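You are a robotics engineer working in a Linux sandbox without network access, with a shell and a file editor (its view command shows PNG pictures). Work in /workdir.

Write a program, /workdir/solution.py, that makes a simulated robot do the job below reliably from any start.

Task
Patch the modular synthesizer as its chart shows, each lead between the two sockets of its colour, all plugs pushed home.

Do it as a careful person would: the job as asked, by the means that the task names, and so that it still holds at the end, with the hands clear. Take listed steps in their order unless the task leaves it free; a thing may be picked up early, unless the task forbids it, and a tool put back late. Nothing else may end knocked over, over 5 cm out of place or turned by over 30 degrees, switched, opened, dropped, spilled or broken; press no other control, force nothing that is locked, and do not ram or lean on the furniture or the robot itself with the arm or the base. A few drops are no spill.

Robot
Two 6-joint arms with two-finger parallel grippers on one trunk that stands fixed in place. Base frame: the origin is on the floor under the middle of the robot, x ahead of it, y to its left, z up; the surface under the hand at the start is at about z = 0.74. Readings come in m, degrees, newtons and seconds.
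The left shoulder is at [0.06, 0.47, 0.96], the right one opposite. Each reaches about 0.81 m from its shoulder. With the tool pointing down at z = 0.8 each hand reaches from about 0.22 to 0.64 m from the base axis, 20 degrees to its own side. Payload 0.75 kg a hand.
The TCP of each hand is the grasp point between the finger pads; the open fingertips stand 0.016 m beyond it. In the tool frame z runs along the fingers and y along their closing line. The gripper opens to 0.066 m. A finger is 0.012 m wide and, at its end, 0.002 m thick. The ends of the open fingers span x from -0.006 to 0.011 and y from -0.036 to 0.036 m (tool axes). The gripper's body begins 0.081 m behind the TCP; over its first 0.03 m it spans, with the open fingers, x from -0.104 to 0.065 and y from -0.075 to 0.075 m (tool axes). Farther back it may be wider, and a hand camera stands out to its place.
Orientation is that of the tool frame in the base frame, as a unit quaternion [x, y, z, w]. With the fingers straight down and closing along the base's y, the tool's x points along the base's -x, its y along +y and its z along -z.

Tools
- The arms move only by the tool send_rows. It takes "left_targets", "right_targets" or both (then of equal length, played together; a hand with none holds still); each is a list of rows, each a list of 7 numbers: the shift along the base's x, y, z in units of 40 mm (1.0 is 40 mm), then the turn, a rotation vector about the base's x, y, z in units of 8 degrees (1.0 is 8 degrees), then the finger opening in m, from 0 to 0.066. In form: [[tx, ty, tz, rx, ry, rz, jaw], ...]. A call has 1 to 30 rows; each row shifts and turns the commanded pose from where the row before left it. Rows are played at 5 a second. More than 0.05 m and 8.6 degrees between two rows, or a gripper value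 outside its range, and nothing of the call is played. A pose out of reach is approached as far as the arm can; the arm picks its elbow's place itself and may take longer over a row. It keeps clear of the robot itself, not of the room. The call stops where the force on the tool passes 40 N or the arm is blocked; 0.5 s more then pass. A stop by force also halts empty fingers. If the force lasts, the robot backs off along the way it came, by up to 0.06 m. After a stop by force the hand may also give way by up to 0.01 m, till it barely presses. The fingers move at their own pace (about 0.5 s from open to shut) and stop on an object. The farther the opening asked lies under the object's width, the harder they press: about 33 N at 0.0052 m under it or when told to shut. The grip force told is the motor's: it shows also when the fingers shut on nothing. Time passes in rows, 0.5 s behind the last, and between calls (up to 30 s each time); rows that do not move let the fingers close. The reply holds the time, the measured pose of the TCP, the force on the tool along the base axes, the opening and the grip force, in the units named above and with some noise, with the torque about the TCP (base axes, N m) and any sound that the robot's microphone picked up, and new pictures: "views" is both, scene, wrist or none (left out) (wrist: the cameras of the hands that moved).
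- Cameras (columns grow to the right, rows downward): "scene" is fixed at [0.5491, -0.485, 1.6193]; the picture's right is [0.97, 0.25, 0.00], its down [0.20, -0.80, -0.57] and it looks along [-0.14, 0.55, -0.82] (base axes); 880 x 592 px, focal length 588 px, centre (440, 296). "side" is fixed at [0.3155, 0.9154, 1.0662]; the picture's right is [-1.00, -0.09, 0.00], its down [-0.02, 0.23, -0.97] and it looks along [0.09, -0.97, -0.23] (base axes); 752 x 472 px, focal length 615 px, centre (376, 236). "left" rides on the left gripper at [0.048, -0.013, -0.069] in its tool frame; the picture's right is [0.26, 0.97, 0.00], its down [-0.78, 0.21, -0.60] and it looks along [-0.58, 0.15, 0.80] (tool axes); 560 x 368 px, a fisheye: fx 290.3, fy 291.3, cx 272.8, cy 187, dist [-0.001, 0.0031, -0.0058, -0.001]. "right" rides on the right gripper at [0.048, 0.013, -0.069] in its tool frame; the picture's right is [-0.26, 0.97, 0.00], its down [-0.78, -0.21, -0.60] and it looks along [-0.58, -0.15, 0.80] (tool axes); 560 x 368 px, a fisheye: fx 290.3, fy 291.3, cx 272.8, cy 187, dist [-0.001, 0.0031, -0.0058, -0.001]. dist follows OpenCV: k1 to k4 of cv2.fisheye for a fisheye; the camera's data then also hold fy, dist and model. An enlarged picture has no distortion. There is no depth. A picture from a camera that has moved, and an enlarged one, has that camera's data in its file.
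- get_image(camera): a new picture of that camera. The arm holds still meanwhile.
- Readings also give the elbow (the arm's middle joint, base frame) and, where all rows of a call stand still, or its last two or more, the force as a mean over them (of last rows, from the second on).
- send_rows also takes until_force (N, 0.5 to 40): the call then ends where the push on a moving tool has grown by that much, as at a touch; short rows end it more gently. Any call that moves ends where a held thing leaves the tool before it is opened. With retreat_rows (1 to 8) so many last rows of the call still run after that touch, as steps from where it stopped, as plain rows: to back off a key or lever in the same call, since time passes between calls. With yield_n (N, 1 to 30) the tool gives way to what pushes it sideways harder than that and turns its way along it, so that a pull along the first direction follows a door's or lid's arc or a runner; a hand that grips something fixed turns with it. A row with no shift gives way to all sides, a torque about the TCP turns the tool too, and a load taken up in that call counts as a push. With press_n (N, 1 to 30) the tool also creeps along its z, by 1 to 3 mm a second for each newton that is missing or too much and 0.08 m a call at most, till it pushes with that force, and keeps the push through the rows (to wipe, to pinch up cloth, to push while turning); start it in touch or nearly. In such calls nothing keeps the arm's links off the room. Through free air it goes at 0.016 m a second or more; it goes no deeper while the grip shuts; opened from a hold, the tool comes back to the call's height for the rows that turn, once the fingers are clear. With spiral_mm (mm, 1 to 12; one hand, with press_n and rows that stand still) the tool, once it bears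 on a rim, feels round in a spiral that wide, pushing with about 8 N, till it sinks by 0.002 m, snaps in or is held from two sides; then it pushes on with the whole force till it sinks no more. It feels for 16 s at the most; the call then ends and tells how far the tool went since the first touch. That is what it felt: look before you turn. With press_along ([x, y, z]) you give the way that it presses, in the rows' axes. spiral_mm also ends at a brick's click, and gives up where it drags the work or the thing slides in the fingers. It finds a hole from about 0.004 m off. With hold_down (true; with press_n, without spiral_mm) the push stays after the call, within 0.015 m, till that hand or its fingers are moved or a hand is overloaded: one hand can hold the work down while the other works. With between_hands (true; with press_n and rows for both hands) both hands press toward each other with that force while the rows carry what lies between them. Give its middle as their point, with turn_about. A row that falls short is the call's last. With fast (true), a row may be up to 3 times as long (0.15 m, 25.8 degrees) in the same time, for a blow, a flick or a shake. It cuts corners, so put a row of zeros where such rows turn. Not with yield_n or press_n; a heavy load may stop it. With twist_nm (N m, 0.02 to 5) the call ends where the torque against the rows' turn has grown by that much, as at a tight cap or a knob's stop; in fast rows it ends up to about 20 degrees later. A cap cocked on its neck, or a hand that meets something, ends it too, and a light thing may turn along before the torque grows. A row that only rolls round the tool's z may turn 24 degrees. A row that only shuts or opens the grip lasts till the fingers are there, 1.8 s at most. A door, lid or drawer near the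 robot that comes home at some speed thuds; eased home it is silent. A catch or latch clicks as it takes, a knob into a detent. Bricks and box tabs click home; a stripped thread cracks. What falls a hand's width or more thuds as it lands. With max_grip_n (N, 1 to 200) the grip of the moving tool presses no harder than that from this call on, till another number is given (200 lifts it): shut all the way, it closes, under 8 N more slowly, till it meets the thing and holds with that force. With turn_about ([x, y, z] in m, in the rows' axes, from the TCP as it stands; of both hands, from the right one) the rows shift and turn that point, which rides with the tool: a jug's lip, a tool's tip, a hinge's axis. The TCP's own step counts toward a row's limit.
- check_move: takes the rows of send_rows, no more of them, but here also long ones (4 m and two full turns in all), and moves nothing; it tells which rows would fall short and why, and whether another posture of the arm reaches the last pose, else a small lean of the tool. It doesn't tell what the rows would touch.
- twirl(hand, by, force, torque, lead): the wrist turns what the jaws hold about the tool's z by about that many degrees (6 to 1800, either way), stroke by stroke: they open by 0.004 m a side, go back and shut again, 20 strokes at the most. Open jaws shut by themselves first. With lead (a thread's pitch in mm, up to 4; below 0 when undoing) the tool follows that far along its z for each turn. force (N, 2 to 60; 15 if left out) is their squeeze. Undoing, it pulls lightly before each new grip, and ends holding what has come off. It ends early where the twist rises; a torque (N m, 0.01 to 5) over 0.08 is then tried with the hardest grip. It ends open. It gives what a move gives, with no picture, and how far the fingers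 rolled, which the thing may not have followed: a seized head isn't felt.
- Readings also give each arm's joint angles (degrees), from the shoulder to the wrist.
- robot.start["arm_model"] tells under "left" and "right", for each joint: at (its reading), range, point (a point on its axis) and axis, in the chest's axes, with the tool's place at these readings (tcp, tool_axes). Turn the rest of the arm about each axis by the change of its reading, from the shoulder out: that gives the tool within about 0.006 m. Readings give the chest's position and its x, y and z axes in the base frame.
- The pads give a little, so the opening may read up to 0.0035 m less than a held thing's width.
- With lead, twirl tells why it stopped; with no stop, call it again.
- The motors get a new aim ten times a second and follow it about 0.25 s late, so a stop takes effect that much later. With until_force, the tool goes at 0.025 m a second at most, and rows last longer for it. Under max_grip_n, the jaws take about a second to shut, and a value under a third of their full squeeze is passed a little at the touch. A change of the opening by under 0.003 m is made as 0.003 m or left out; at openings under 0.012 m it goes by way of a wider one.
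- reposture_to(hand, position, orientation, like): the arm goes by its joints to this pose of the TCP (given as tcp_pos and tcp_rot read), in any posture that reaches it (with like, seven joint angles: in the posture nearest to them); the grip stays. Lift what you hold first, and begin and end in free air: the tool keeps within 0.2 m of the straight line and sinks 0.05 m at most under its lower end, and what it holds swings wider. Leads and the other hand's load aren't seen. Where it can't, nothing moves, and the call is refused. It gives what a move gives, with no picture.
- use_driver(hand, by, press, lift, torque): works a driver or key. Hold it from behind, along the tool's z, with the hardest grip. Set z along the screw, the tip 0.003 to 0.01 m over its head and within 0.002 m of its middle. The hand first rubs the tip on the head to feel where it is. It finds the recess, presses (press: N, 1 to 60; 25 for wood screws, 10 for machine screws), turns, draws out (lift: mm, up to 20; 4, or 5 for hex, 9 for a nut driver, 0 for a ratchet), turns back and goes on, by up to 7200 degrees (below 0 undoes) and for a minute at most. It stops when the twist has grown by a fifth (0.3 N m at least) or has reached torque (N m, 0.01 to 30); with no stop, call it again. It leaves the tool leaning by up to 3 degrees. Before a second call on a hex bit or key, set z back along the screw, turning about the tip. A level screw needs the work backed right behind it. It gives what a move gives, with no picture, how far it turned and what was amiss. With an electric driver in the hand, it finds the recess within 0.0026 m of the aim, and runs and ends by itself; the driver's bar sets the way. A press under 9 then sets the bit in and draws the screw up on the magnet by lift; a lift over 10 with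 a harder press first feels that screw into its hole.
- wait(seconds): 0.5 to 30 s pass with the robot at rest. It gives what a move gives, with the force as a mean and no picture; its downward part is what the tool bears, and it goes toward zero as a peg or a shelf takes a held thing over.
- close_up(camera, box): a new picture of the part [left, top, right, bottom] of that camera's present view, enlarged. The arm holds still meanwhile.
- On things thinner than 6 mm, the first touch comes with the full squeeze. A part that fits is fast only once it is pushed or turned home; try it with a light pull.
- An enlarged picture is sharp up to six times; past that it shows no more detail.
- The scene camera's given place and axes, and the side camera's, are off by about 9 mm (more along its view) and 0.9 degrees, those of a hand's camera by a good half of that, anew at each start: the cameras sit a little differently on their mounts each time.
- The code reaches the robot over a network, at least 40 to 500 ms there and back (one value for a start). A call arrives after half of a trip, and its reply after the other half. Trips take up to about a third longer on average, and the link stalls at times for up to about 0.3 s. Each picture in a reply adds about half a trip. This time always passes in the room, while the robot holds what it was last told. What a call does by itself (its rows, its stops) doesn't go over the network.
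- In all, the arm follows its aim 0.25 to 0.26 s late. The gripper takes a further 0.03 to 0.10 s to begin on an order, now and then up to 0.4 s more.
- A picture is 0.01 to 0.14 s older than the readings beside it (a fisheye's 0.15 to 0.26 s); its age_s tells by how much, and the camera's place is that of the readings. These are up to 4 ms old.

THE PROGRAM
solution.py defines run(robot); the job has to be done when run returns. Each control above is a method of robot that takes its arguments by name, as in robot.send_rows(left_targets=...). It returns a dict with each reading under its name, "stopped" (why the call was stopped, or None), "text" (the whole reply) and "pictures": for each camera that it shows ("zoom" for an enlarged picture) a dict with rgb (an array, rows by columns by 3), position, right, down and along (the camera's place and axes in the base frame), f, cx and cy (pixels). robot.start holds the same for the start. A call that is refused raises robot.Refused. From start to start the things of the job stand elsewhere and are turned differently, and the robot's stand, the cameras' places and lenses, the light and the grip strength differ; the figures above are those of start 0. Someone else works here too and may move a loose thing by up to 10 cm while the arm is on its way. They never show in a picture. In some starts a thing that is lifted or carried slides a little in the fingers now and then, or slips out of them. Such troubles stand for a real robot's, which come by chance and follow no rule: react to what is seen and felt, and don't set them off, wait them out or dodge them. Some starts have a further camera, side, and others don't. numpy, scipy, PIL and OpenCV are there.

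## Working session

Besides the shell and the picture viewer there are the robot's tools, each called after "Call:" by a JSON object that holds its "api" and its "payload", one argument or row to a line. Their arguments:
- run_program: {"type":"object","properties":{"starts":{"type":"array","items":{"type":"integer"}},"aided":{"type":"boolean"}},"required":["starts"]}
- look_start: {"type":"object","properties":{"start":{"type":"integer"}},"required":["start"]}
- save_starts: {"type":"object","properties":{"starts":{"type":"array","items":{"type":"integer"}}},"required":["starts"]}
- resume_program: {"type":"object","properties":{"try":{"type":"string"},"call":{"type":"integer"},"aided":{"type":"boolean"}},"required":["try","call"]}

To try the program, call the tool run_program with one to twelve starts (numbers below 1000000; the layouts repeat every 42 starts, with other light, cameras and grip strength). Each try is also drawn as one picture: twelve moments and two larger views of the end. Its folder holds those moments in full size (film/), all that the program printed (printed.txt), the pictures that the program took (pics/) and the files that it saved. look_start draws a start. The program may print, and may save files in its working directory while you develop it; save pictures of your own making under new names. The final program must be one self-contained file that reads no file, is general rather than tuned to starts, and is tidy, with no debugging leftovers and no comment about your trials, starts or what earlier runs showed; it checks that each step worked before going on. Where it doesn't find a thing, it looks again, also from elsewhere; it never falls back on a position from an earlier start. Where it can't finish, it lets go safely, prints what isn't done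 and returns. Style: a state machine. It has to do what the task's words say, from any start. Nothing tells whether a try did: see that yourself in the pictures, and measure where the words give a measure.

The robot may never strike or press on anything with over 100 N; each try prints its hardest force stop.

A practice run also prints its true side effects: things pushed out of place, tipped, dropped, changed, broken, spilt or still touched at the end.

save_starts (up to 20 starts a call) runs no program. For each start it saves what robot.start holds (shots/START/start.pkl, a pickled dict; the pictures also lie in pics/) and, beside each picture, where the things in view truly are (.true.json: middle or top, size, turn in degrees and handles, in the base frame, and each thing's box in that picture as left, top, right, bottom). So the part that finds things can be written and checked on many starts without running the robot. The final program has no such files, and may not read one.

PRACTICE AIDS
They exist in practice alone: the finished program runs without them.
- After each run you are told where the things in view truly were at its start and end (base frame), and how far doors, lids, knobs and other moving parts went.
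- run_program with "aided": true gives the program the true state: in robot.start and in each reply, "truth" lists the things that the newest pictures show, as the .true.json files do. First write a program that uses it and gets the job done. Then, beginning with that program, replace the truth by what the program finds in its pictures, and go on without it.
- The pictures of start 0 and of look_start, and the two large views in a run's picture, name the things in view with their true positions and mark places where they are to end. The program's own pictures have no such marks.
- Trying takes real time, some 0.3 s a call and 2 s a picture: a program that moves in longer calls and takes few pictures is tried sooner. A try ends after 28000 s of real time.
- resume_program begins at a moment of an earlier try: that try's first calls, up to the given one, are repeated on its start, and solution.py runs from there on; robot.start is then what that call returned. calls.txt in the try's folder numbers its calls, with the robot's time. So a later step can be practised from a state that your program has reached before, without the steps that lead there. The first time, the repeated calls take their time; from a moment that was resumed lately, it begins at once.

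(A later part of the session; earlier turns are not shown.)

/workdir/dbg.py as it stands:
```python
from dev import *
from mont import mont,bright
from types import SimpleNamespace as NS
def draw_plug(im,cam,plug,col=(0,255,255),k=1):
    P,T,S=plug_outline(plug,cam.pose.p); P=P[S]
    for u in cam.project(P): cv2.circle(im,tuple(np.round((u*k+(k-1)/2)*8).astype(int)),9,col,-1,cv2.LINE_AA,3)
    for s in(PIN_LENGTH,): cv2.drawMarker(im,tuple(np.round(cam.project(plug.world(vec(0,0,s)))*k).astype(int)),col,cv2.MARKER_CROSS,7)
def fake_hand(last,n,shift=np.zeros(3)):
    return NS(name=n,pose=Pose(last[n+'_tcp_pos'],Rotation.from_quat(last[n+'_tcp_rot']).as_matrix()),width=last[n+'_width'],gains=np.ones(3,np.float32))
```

```bash
cd /workdir && wc -l src/*.py && cat solution.py && cat devlog.py dev.py
```

```text
  178 src/a_base.py
   48 src/b_arm.py
  189 src/c_motion.py
  101 src/e_sight.py
  212 src/f_plug.py
  129 src/g_panel.py
  191 src/h_room.py
  258 src/i_plans.py
  163 src/j_work.py
  301 src/k_job.py
 1770 total
import sys; sys.path.insert(0,'/workdir')
from devlog import *
def run(robot): main(robot,peek=('push_home',))
"dev only: logs every plug fit with an overlay"
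import dev, os, copy
from dbg import *
LOG=[]; N=[0]; T0=time.time()
def snapshot(s):
    h=s.hand; return dict(cam=copy.copy(s.camera),hand=NS(name=h.name,pose=h.pose,width=h.width,gains=h.gains,hold=h.hold))
_init=Sight.__init__
def init(s,camera,hand,colour,other=None,floor=0.0):
    _init(s,camera,hand,colour,other,floor); N[0]+=1; s.n=N[0]; s.depth=0; s.im=bright(camera.rgb[:,:,::-1]).copy(); s.colour=colour
    os.makedirs('ov',exist_ok=True); s.rec=snapshot(s)|dict(colour=colour,calls=[],n=s.n,floor=floor,other=other and NS(pose=other.pose,width=other.width)); flush(s)
def flush(s):
    cv2.imwrite(f'ov/{s.n:03d}.jpg',s.im); pickle.dump(s.rec,open(f'ov/{s.n:03d}.pkl','wb'))
Sight.__init__=init
def wrap(name):
    f=getattr(Sight,name)
    def g(s,*a,**k):
        s.depth+=1
        try: r=f(s,*a,**k)
        finally: s.depth-=1
        if s.depth==0:
            s.rec['calls'].append((name,a,k,r))
            if a and isinstance(a[0],Pose): draw_plug(s.im,s.camera,a[0],(255,120,0))
            for p,m in (r if isinstance(r,list) else [r]): draw_plug(s.im,s.camera,p,(0,255,255) if m>0.3 else (0,0,255))
            cv2.putText(s.im,f'{s.hand.name} {name} '+('' if isinstance(r,list) else f'{r[1]:.2f}'),(5,16+20*len(s.rec['calls'])),0,0.6,(0,255,255),1); flush(s)
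        return r
    setattr(Sight,name,g)
for n in('find','settle','lying'): wrap(n)
def peek(s,tag,cams=('scene','side')):
    N[0]+=1; r=s.rig.robot; ims=[]
    for c,box in(('scene',[180,40,740,560]),('side',[130,0,620,440])):
        if c in r.start['pictures'] and c in cams: ims.append(bright(r.close_up(camera=c,box=box)['pictures']['zoom']['rgb'][:,:,::-1],0.6))
    for k,im in enumerate(ims):
        im=im.copy(); cv2.putText(im,tag,(5,36),0,0.6,(0,255,255),1); os.makedirs('pk',exist_ok=True); cv2.imwrite(f'pk/{N[0]:03d}{"ab"[k]}.jpg',im)
Job.peek=peek

import atexit,glob
class Tap:
    "counts and logs the calls"
    def __init__(s,robot,n=0): s._r=robot; s.n=n; s.start=robot.start; s.Refused=robot.Refused; s.log=[]; atexit.register(s.dump)
    def dump(s): pickle.dump(s.log,open('log.pkl','wb'))
    def __getattr__(s,name):
        f=getattr(s._r,name)
        def g(**k):
            r=f(**k); s.n+=1; s.log.append((s.n,name,k,{a:b for a,b in r.items() if a!='pictures'})); return r
        return g

def checkpoint(j,tag=''):
    r=j.rig.robot; j.rig.robot=None; os.makedirs('cp',exist_ok=True)
    pickle.dump((j,N[0],'side' in r.start['pictures'],tag,CHANCE.bit_generator.state),open(f'cp/{r.n}.pkl','wb')); j.rig.robot=r
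def restore(robot,run,n):
    j,N[0],side,tag,CHANCE.bit_generator.state=pickle.load(open(sorted(glob.glob(f'/workdir/runs/{run}*/cp/{n}.pkl'))[-1],'rb'))
    j.rig.robot=Tap(robot,n); j.rig.robot.start=dict(pictures={'scene':0}|({'side':0} if side else {})); CUR[:]=[j]; return j,getattr(j,tag)
CUR=[]; OPT=dict(peek=(),stop=None)
def fmt(v):
    if isinstance(v,np.ndarray): return '['+' '.join(f'{a:.0f}' if abs(a)>=100 else f'{a:.2f}' if np.abs(v).max()<=1.3 else f'{a:.1f}' for a in v.ravel())+']'
    return f'{v:.1f}' if isinstance(v,(float,np.floating)) else str(v)
def log(line):
    with open('notes.txt','a') as f: f.write(line+'\n')
def note(*a): log(f'   {N[0]:3d} '+' '.join(map(fmt,a)))
dev.note=note
dev.keep=lambda name,obj: pickle.dump(obj,open(name+'.pkl','wb'))
def step(j,state):
    name=state.__name__; r=j.rig.robot
    if name not in('decide','choose_lead'):
        checkpoint(j,name); log(f'{r.n} {name} {j.lead.colour if j.lead else ""} t={max([l[3].get("clock",0) for l in r.log[-4:]],default=0):.0f} real={time.time()-T0:.0f}')
    if OPT['stop'] and OPT['stop'](j,name): return None
    try: nxt=state()
    except Setback as e:
        log(f'!! {r.n} {name}: {e}'); peek(j,f'{r.n} {name} !'); r.dump(); raise
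    if name in OPT['peek']: peek(j,f'{r.n} {name}')
    return nxt
Job.step=step
dev.DEV_CHART=[('purple',((2,0),(3,2))),('red',((0,0),(1,1))),('yellow',((0,1),(1,2))),('blue',((0,2),(2,2))),('white',((1,0),(3,1))),('orange',((2,1),(4,2))),('pink',((3,0),(4,1)))]
dev.DEV_SETBACKS=14
def main(robot,resume=None,**opt):
    OPT.update(opt)
    if resume: j,state=restore(robot,*resume)
    else: j,state=Job(Tap(robot)),None
    try: j.run(state)
    finally:
        j.rig.robot.dump(); print('seated',len(j.room.seated),'setbacks',j.setbacks)
import sys,pickle,time,glob
for f in sorted(glob.glob('/workdir/src/[a-y]_*.py')): exec(compile(open(f).read(),f,'exec'),globals())
np.set_printoptions(suppress=True,precision=4,linewidth=170)
```

```bash
cd /workdir && cat src/k_job.py
```

```text
class Job(Worker):
    """The state machine: each state is a method that does one step and returns the next state.

    One hand, the inserter, puts in both plugs of a lead, holding each by its barrel. The other, the helper,
    holds plugs by the pin: it brings them to the inserter, and keeps the second while the first goes in.
    """

    def __init__(self, robot):
        super().__init__(robot)
        self.leads = []
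        self.setbacks = 0

    def run(self, state=None):
        state = state or self.calibrate
        while state:
            try:
                state = self.step(state)
            except Setback as setback:
                print(f"{state.__name__}: {setback}")
                state = self.recover

    def step(self, state):
        return state()

    def open_sockets(self, lead=None):
        return [socket for socket in (lead or self.lead).sockets if socket not in self.room.seated]

    def calibrate(self):
        """Find where each hand's camera truly sits, from its view of its own fingertips."""
        self.park(*self.hands)
        for hand in self.hands:
            views = []
            for opening in (OPEN, 0.03):
                self.rig.grip(hand, opening)
                self.rig.wait(0.5)
                views.append((self.rig.picture(hand, (110, 40, 450, 340)), hand.pose, hand.width))
            hand.lens_shift, merit = camera_offset(views)
            hand.gains = white_balance(views[0][0].rgb)
            note("lens", hand.lens_shift * 1e3, f"{merit:.2f}", hand.gains)
            self.rig.grip(hand, OPEN)
        return self.survey

    def survey(self):
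        """Look at the panel from several sides: that gives its place and the errors of the joints' readings."""
        target, views = vec(0.43, -0.04, PANEL_Z), []
        panel, count = find_rings(self.rig.overview(target, 0.3))
        note("overview", count, panel.p * 1e3)
        target[:2] = panel.p[:2] if count >= 12 else target[:2]
        for hand in self.hands[::-1]:
            wanted = len(views) + 4
            for turned, tilt, roll in ((0, 15, 0), (-45, 20, 20), (45, 20, -20), (0, 40, 0), (-25, 30, -15), (25, 30, 15), (0, 25, 0)):
                pose = plan_view(hand, target, 0.26, turned, tilt, roll)
                if pose and len(views) < wanted:
                    self.travel({hand: pose})
                    panel, count = find_rings(self.rig.picture(hand, (40, 0, 520, 280)))
                    note("view", hand.name, turned, tilt, count)
                    if count >= 9 and not views:
                        target = panel.p
                    if count >= 14:
                        views.append((hand, hand.q - hand.offsets, hand.pose.inverse() @ panel))
                        self.room.panel = solve_offsets(views, self.hands)
                        target = self.room.panel.p
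            self.park(hand)
            if len(views) < wanted - 2:
                raise Setback(f"the {hand.name} camera does not find the sockets")
        note("survey", self.room.panel.p * 1e3, heading_of(self.room.panel.R[:, 0]), *[np.degrees(h.offsets) for h in self.hands])
        return self.read_chart

    def read_chart(self):
        for k, hand in enumerate(self.hands):
            target = self.room.panel.p + (0.27, 0, 0.06)
            self.travel({hand: plan_view(hand, target, 0.38, (0.6 - 0.2 * k) * -bearing(hand, target), 40)})
            keep(f"chart{k}", (self.rig.picture(hand, (60, 0, 500, 300)), hand.gains, hand.pose, self.room.panel))
            self.park(hand)
        keep("chart2", (self.rig.overview(target, 0.3), None, None, self.room.panel))
        self.room.chart = (Pose((self.room.panel.p[0] + 0.2, -0.04, 0.74), np.eye(3)), (0, -0.25, 0), (0.2, 0.25, 0.26))
        self.leads = [Lead(colour, sockets) for colour, sockets in DEV_CHART]
        return self.choose_lead

    def choose_lead(self):
        """Choose the next lead so that the patched cords will be least in the way of those that follow."""
        leads = {lead.pair: lead for lead in self.leads if self.open_sockets(lead) and lead.setbacks < 12}
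        if not leads:
            return self.finish
        ways = plan_order(self.room, self.hands, list(leads))
        ways.sort(key=lambda way: way[0] + 2 * leads[way[1]].setbacks + 20 * len(self.open_sockets(leads[way[1]])))
        lead = self.lead = leads[ways[0][1]]
        lead.ways = {hand: (cost, sockets) for cost, pair, hand, sockets in ways[::-1] if pair == lead.pair}
        seated = [socket for socket in lead.pair if socket in self.room.seated]
        self.planner.anchor = over_socket(self.room.panel, seated[0], 0, 0) if seated else None
        return self.pick

    def decide(self):
        """Choose the next step from what the hands hold."""
        lead = self.lead
        if lead.standing:
            return self.push_home if lead.inserter.hold else self.regrip
        if not any(hand.hold for hand in self.hands):
            return self.choose_lead
        inserter, helper = lead.inserter, self.other(lead.inserter)
        if not inserter.hold:
            return self.hand_over
        if self.grip_serves():
            return self.insert if helper.hold or self.planner.anchor else self.catch
        if helper.hold:
            return self.let_hang
        return self.hand_back if inserter.hold == "barrel" else self.catch

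    def seating_costs(self, held=None):
        """The costs of filling the next socket, for each lean (or this grip alone) and heading."""
        anchor = self.planner.anchor
        return Seating(self.room, self.lead.inserter, self.open_sockets()[0], held).cost(self.room.arches(), anchor and anchor.p)

    def grip_serves(self):
        hand = self.lead.inserter
        fingertips = hand.held.local(vec(FINGER_X, 0, FINGER_TIP))
        return (hand.hold == "barrel" and 12 < lean_of(hand.held) < 50 and -0.024 < fingertips[2] < -0.0045
                and self.seating_costs(hand.held).min() < self.seating_costs().min() + 10)

    def find_lead(self):
        """Look for the lead's loose plugs: where they were last seen, then all round the box."""
        lead = self.lead
        places = [self.room.panel.world(vec(x, y, TABLE_Z - PANEL_Z)) for x, y in ((0.02, 0.27), (0.02, -0.27), (-0.16, 0))]
        for place in ([] if lead.last_seen is None else [lead.last_seen]) + places:
            hand = min(self.hands, key=lambda hand: norm(place - hand.arm.shoulder))
            self.park(self.other(hand))
            hand.jaw = OPEN
            self.travel({hand: plan_view(hand, place, 0.28)})
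            camera = self.rig.picture(hand, (40, 0, 520, 300))
            for other in self.leads:
                if other.last_seen is None and other is not lead:
                    found = Sight(camera, hand, other.colour).lying(TABLE_Z + BARREL_RADIUS)
                    other.last_seen = found[0][0].p if len(found) > 1 else None
            sight = Sight(camera, hand, lead.colour)
            found = [(plug, merit) for plug, merit in sight.lying(TABLE_Z + BARREL_RADIUS)
                     if sum(norm(plug.p - decoy) < 0.02 for decoy in lead.decoys) < 2]
            note("lying", *[np.r_[plug.p * 1e3, heading_of(plug.z), merit * 100] for plug, merit in found])
            if found:
                return sight, found[:2]
        lead.decoys = []
        raise Setback(f"the {lead.colour} lead is nowhere to be seen")

    def pick(self):
        """Lift the lead by one plug; best is the helper at a pin, or else the inserter at a barrel."""
        lead, plans, (sight, found) = self.lead, [], self.find_lead()
        for (plug, merit), hand, part in itertools.product(found, self.hands, ("pin", "barrel")):
            goal, faults, dislike = plan_pick(self.room, sight, hand, plug, part)
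            dislike += 2 * faults + 5 * over(0.8 - merit) + 3 * (part == "barrel") + 4 * sum(norm(plug.p - decoy) < 0.02 for decoy in lead.decoys)
            for inserter, (cost, _) in lead.ways.items():
                direct = (hand is inserter) == (part == "barrel")
                if faults < 15 and (direct or not self.planner.anchor):
                    plans.append((dislike + cost + 10 * (not direct), inserter, hand, part, plug, goal, faults))
        if not plans:
            lead.decoys += [plug.p for plug, _ in found]
            raise Setback(f"the {lead.colour} lead lies out of reach")
        _, lead.inserter, hand, part, plug, goal, faults = min(plans, key=lambda plan: plan[0])
        lead.sockets, lead.last_seen = lead.ways[lead.inserter][1], plug.p
        lead.decoys.append(plug.p)
        note("pick", hand.name, part, faults, "inserter", lead.inserter.name, lead.sockets)
        self.park(self.other(hand))
        hand.jaw = PICK_OPENING[part]
        self.travel({hand: goal.ahead(-0.055)})
        self.take(hand, plug, goal, part, (0.055, 0.02), lying=True)
        self.rig.go(hand, within_reach(hand, hand.pose.shifted(0.05 * UP)))
        if not self.planner.anchor:
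            self.rig.go(hand, within_reach(hand, hand.pose.shifted(vec(over(SAFE_X - hand.pose.p[0]), 0, 0.27))))
        return self.decide

    def hand_back(self):
        """The inserter holds the plug at an angle that does not serve: the helper takes it by the pin."""
        self.pass_plug(self.lead.inserter, self.other(self.lead.inserter))
        return self.decide

    def hand_over(self):
        """The inserter takes the plug from the helper, at the lean that its socket asks for."""
        lean = LEANS[self.seating_costs().min(1).argmin()]
        self.pass_plug(self.other(self.lead.inserter), self.lead.inserter, lean)
        return self.decide

    def catch(self):
        """The helper takes the hanging plug by its pin, so that it cannot fall on the panel."""
        holder = self.lead.inserter
        catcher = self.other(holder)
        hold, goal, plug, faults = plan_catch(self.planner, holder, catcher)
        note("catch", faults, (hold.p - holder.pose.p) * 1e3, plug.p * 1e3)
        catcher.jaw = 0.04
        self.travel({catcher: goal.ahead(-0.1)} | ({holder: hold} if hold.gap(holder.pose)[0] > 0.005 else {}), 0.8)
        self.rig.wait(6)
        seen, merit = self.see(catcher, plug, 0.07, 0.06, 30)
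        if merit < SEEN:
            raise Setback("the hanging plug cannot be seen")
        note("hanging off by", (seen.p - plug.p) * 1e3, seen.z)
        catcher.jaw = 0.03
        self.take(catcher, seen, following(goal, plug, seen), "pin", (0.04,))
        return self.decide

    def let_hang(self):
        """Both hands hold a plug, but the inserter's grip does not serve: it lets its plug hang."""
        hand = self.lead.inserter
        hold, goal, _, faults = plan_catch(self.planner, self.other(hand), hand)
        note("let hang", faults)
        self.travel({hand: goal, self.other(hand): hold}, 0.8)
        self.let_go(hand)
        return self.decide

    def insert(self):
        """Carry the plug over its socket; the helper comes along with the other one."""
        lead, socket, panel = self.lead, self.open_sockets()[0], self.room.panel
        hand, helper = lead.inserter, self.other(lead.inserter)
        lead.heading, waiting, faults = plan_insertion(self.planner, hand, helper, socket, lead.shunned)
        lead.shunned.append(lead.heading)
        note("insert", socket, faults, "heading", lead.heading, (waiting.p - panel.world(SOCKETS[socket])) * 1e3)
        if not helper.hold:
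            self.park(helper)
        goals = {hand: over_socket(panel, socket, lead.heading, HOVER) @ hand.held.inverse()}
        self.travel(goals | ({helper: waiting} if helper.hold else {}), 0.8)
        self.inspect(hand)
        return self.find_hole if self.grip_serves() else self.decide

    def find_hole(self):
        """Lower the pin onto the socket by sight; where it lands on the rim, lift it and aim again."""
        lead, socket, panel = self.lead, self.open_sockets()[0], self.room.panel
        hand, aside = lead.inserter, np.zeros(3)

        def aim(height):
            return over_socket(panel, socket, lead.heading, PIN_LENGTH + height).shifted(aside) @ hand.held.inverse()

        for attempt in range(8):
            for height in (0.018, 0.01) if attempt == 0 else (0.01,):
                self.rig.go(hand, hand.pose.shifted(over(aim(0.004).p[2] - hand.pose.p[2]) * UP), aim(height))
                panel, tip, rings = self.sight_socket(hand, panel, socket)
            if rings < 0.3:
                raise Setback("the socket cannot be seen")
            self.rig.go(hand, aim(0.003), aim(-0.005), speed=0.3)
            for _ in range(4):
                above = tip[2]
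                panel, tip, _ = self.sight_socket(hand, panel, socket)
                if norm(tip[:2]) > (0.0035 if tip[2] < -0.002 else 0.0017) or tip[2] > above - 0.001:
                    break
                if tip[2] < -0.011:
                    lead.standing = panel
                    return self.push_home
                self.rig.go(hand, hand.pose.shifted((-0.016 - tip[2] if tip[2] < -0.003 else -0.005) * UP))
            aside = CHANCE.normal(size=3) * (0.0007, 0.0007, 0) * (attempt > 1)
        raise Setback("the pin does not find the hole")

    def push_home(self):
        """Push the plug that stands in its socket till it snaps in, let go, and see that it is home."""
        lead, hand, socket = self.lead, self.lead.inserter, self.open_sockets()[0]
        snaps, spot = self.rig.snaps, lead.standing.world(SOCKETS[socket])
        upright = hand.pose.shifted((spot - hand.plug.ahead(-0.02).p) * (1, 1, 0))
        for force in (16, 21, 24, 27, 30, 30):
            self.rig.push_down(hand, upright.shifted((hand.pose.p - upright.p) * UP), force)
            note("push", force, (hand.plug.p - spot) * 1e3, self.rig.snaps - snaps)
            if self.rig.snaps > snaps or hand.plug.p[2] < spot[2] - 0.004:
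                break
        self.rig.go(hand, hand.pose)
        self.let_go(hand, 0.03)
        plug, merit = self.standing_plug()
        note("after", (plug.p - spot) * 1e3, f"{merit:.2f}")
        if self.rig.snaps == snaps and (merit < SEEN or plug.p[2] > spot[2] + 0.002):
            raise Setback("the plug is not home")
        self.room.seated[socket], lead.standing, lead.shunned = lead.colour, None, []
        self.planner.anchor = over_socket(self.room.panel, socket, 0, 0) if self.open_sockets() else None
        self.climb(hand, 0.06)
        return self.decide

    def standing_plug(self):
        """The plug in the socket at hand as the inserter sees it, and its merit."""
        lead = self.lead
        guess = over_socket(lead.standing, self.open_sockets()[0], lead.heading, 0.006)
        sight = self.sight(lead.inserter, guess.p, 0.05, guess.p[2] - 0.007)
        return sight.settle(guess, vec(0.0015, 0.0015, 0.006, 2, 2))

    def regrip(self):
        """Take the plug that stands in its socket by the barrel again."""
        lead, (plug, merit) = self.lead, self.standing_plug()
        if merit < SEEN:
            lead.standing = None
            raise Setback("the plug is no longer in its socket")
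        goal = Pose(plug.p, tool(lead.heading)) @ grip_on("barrel", lean_of(lead.inserter.held)).inverse()
        self.take(lead.inserter, plug, goal, "barrel", ())
        return self.push_home

    def recover(self):
        """Draw back from whatever went wrong, and start again from what the hands hold."""
        self.setbacks += 1
        if self.setbacks > DEV_SETBACKS or not self.lead:
            return None
        self.lead.setbacks += 1
        for hand in self.hands:
            with contextlib.suppress(Setback):
                if not hand.hold and hand.jaw < OPEN:
                    self.let_go(hand, 0.03)
                if hand.pose.p[2] < PANEL_Z + HOVER and not (self.lead.standing and hand is self.lead.inserter):
                    self.climb(hand, min(PANEL_Z + HOVER + 0.02 - hand.pose.p[2], 0.07))
        return self.decide

    def finish(self):
        self.park(*self.hands)
        return None
```

```bash
cd /workdir && cat src/j_work.py
```

```text
class Lead:
    """A lead of the chart, and how the work on it stands."""

    def __init__(self, colour, pair):
        self.colour, self.pair = colour, tuple(sorted(pair))
        self.sockets = self.pair  # in the order in which they are to be filled
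        self.ways = {}  # for each hand as the inserter: the cost and the order of the sockets
        self.inserter = None
        self.last_seen = None
        self.decoys = []  # places where a plug seemed to lie but could not be taken
        self.heading, self.shunned = None, []
        self.standing = None  # the panel's pose as the inserter sees it, while a plug stands in its socket
        self.setbacks = 0


class Worker:
    """Moving, looking and gripping, as the states of the job use them."""

    def __init__(self, robot):
        self.rig = Rig(robot)
        self.hands = self.rig.hands
        self.room = Room()
        self.planner = Planner(self.hands, self.room)
        self.lead = None

    def other(self, hand):
        return self.hands[self.hands[0] is hand]

    def travel(self, goals, speed=1.0):
        """Bring one or both tools to their poses by a clear route."""
        routes, faults = self.planner.routes({hand: hand.arm.posture(pose) for hand, pose in goals.items()})
        note("travel", faults) if faults > 3 else None
        if faults > 20:
            raise Setback("there is no clear route")
        self.rig.follow(routes, speed)
        for hand, goal in goals.items():
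            if hand.pose.gap(goal)[0] > 0.025:
                raise Setback(f"the {hand.name} hand did not arrive")

    def park(self, *hands):
        goals = {hand: Pose((0.33, 0.33 * SIDE[hand.name], 1.02), tool(0, 5)) for hand in hands}
        if any(hand.pose.gap(goal)[0] > 0.03 for hand, goal in goals.items()):
            self.travel(goals)

    def sight(self, hand, point, radius, floor=0.0):
        other = self.other(hand)
        return Sight(self.rig.look(hand, point, radius), hand, self.lead.colour, other if other.hold else None, floor)

    def see(self, hand, guess, reach, depth, swing=20):
        """The likeliest plug near a guess and its merit, from a new picture."""
        return self.sight(hand, guess.ahead(-BARREL_LENGTH / 2).p, reach + 0.035).find(guess, reach, depth, swing)

    def see_held(self, hand, holder):
        """The plug in the other hand, however it has turned there."""
        sight, found = self.sight(hand, holder.plug.ahead(-0.005).p, 0.07), []
        for swing in (0, 35, -35, 70, -70, 100, -100):
            plug, merit = sight.find(holder.pose @ swivelled(holder.held, swing), 0.022, 0.025, 25)
            found.append((merit - 0.1 * (swing != 0), plug))
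            if merit > SEEN:
                break
        merit, plug = max(found, key=lambda entry: entry[0])
        if merit < GLIMPSED:
            raise Setback(f"the plug in the {holder.name} hand cannot be seen")
        return plug

    def inspect(self, hand, sight=None):
        """Measure how the held plug sits in the fingers. With no picture given, it may have turned far."""
        sigma, swings = ((0.001, 0.0005, 0.002, 1, 4), [0]) if sight else ((0.002, 0.0007, 0.003, 2, 6), [0, 18, -18, 36, -36])
        sight = sight or self.sight(hand, hand.plug.ahead(-0.01).p, 0.045)
        for swing in swings:
            plug, merit = sight.settle(hand.pose @ swivelled(hand.held, swing), vec(*sigma))
            held = hand.pose.inverse() @ plug
            if merit > (SEEN if swing else GLIMPSED):
                hand.held = plug_pose(held.p, held.z, (0, 1, 0))
                break
        note("held", hand.name, hand.held.p * 1e3, lean_of(hand.held), f"{merit:.2f}", hand.width * 1e3)

    def take(self, hand, plug, goal, part, stops, lying=False):
        """Close in on a plug, look by look, and grip it as the goal pose would."""
        grip = goal.inverse() @ plug

        def aim():
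            return off_the_ground(goal, plug, part) if lying else goal

        for back in (*stops, 0, 0, 0):
            self.rig.go(hand, aim().ahead(-back))
            seen, merit = self.see(hand, plug, 0.01 + back / 4, 0.012 + back / 5)
            if merit < SEEN and back > 0.03:
                raise Setback(f"the {self.lead.colour} plug is not where it was expected")
            if merit > GLIMPSED:
                axes = turn_onto(goal.R @ grip.z, seen.z) @ goal.R if back else goal.R
                plug, goal = seen, Pose(seen.ahead(GRIP_SPOT[part]).p - axes @ grip.ahead(GRIP_SPOT[part]).p, axes)
            miss = np.abs(aim().local(hand.pose.p))
            note("take", back * 1e3, aim().local(hand.pose.p) * 1e3, f"{merit:.2f}")
            if back == 0 and np.all(miss < (0.002, 0.003, 0.0018)):
                break
        else:
            self.rig.go(hand, hand.pose)
            if np.any(miss > (0.005, 0.006, 0.004)):
                raise Setback(f"the {hand.name} hand does not get at the {part}")
        seen = hand.pose.inverse() @ plug
        self.rig.grip(hand, 0, rows=2)
        low, high = (0.0038, 0.0075) if part == "pin" else (0.0105, 0.0145)
        note("width", hand.width * 1e3)
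        if not low < hand.width < high:
            raise Setback(f"the {hand.name} hand missed the {part}")
        hand.hold, hand.held = part, plug_pose(seen.p * (1, 0, 1), seen.z * (1, 0, 1), (0, 1, 0))

    def let_go(self, hand, back=0.055):
        hand.hold = None
        self.rig.grip(hand, 0.026)
        self.rig.go(hand, within_reach(hand, hand.pose.ahead(-back)))

    def pass_plug(self, giver, taker, lean=None):
        """Let the taker grip the free part of the plug that the giver holds, and the giver let go."""
        part = "barrel" if giver.hold == "pin" else "pin"
        self.inspect(giver)
        for _ in range(3):
            give, take, faults = plan_pass(self.planner, giver, taker, lean)
            note("pass", faults, (give @ giver.held).p * 1e3, (give @ giver.held).z)
            if faults > 30:
                raise Setback("there is no room to pass the plug")
            taker.jaw = 0.028
            self.travel({giver: give, taker: take.ahead(-0.055)}, 0.8)
            plug = self.see_held(taker, giver)
            turned = (lean_of(giver.pose.inverse() @ plug) - lean_of(giver.held) + 180) % 360 - 180
            note("seen off by", (plug.p - giver.plug.p) * 1e3, turned)
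            if abs(turned) < 15:
                self.take(taker, plug, following(take, give @ giver.held, plug), part, (0.02,))
                self.let_go(giver)
                self.inspect(taker)
                return
            giver.held = swivelled(giver.held, turned)
        raise Setback("the plug keeps turning in the fingers")

    def sight_socket(self, hand, panel, socket):
        """Look at the held plug and the rings around it; returns the panel's pose and the tip's place from the socket."""
        sight = self.sight(hand, hand.plug.p, 0.06, panel.world(SOCKETS[socket])[2] - 0.001)
        self.inspect(hand, sight)
        sight.floor = 0.0
        free = [other for other in SOCKETS if other not in self.room.seated]
        traced, rings = trace_rings(sight, panel, free, [hand.plug], hand.plug.ahead(PIN_LENGTH).p)
        panel = traced if rings > 0.3 else panel
        tip = hand.plug.ahead(PIN_LENGTH).p - panel.world(SOCKETS[socket])
        note("tip", tip * 1e3, "rings", rings, "panel", (panel.world(SOCKETS[socket]) - self.room.panel.world(SOCKETS[socket])) * 1e3)
        return panel, tip, rings

    def climb(self, hand, height):
        """Lift a hand from among the cords, step by step; where one catches on it, go back down, turn and try again."""
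        start = hand.pose
        for twist in (0, 25, -25, 50, -50):
            low = Pose(start.p, rot_z(math.radians(twist)) @ start.R)
            steps = [within_reach(hand, low.shifted(rise * UP)) for rise in np.linspace(0, height, 4)]
            if twist:
                self.rig.go(hand, start, steps[0])
            for step in steps[1:]:
                self.rig.go(hand, step)
                note("climb", twist, (step.p - hand.pose.p) * 1e3)
                if hand.pose.gap(step)[0] > 0.01:
                    break
            else:
                return
        raise Setback(f"the {hand.name} hand is caught in a cord")
```

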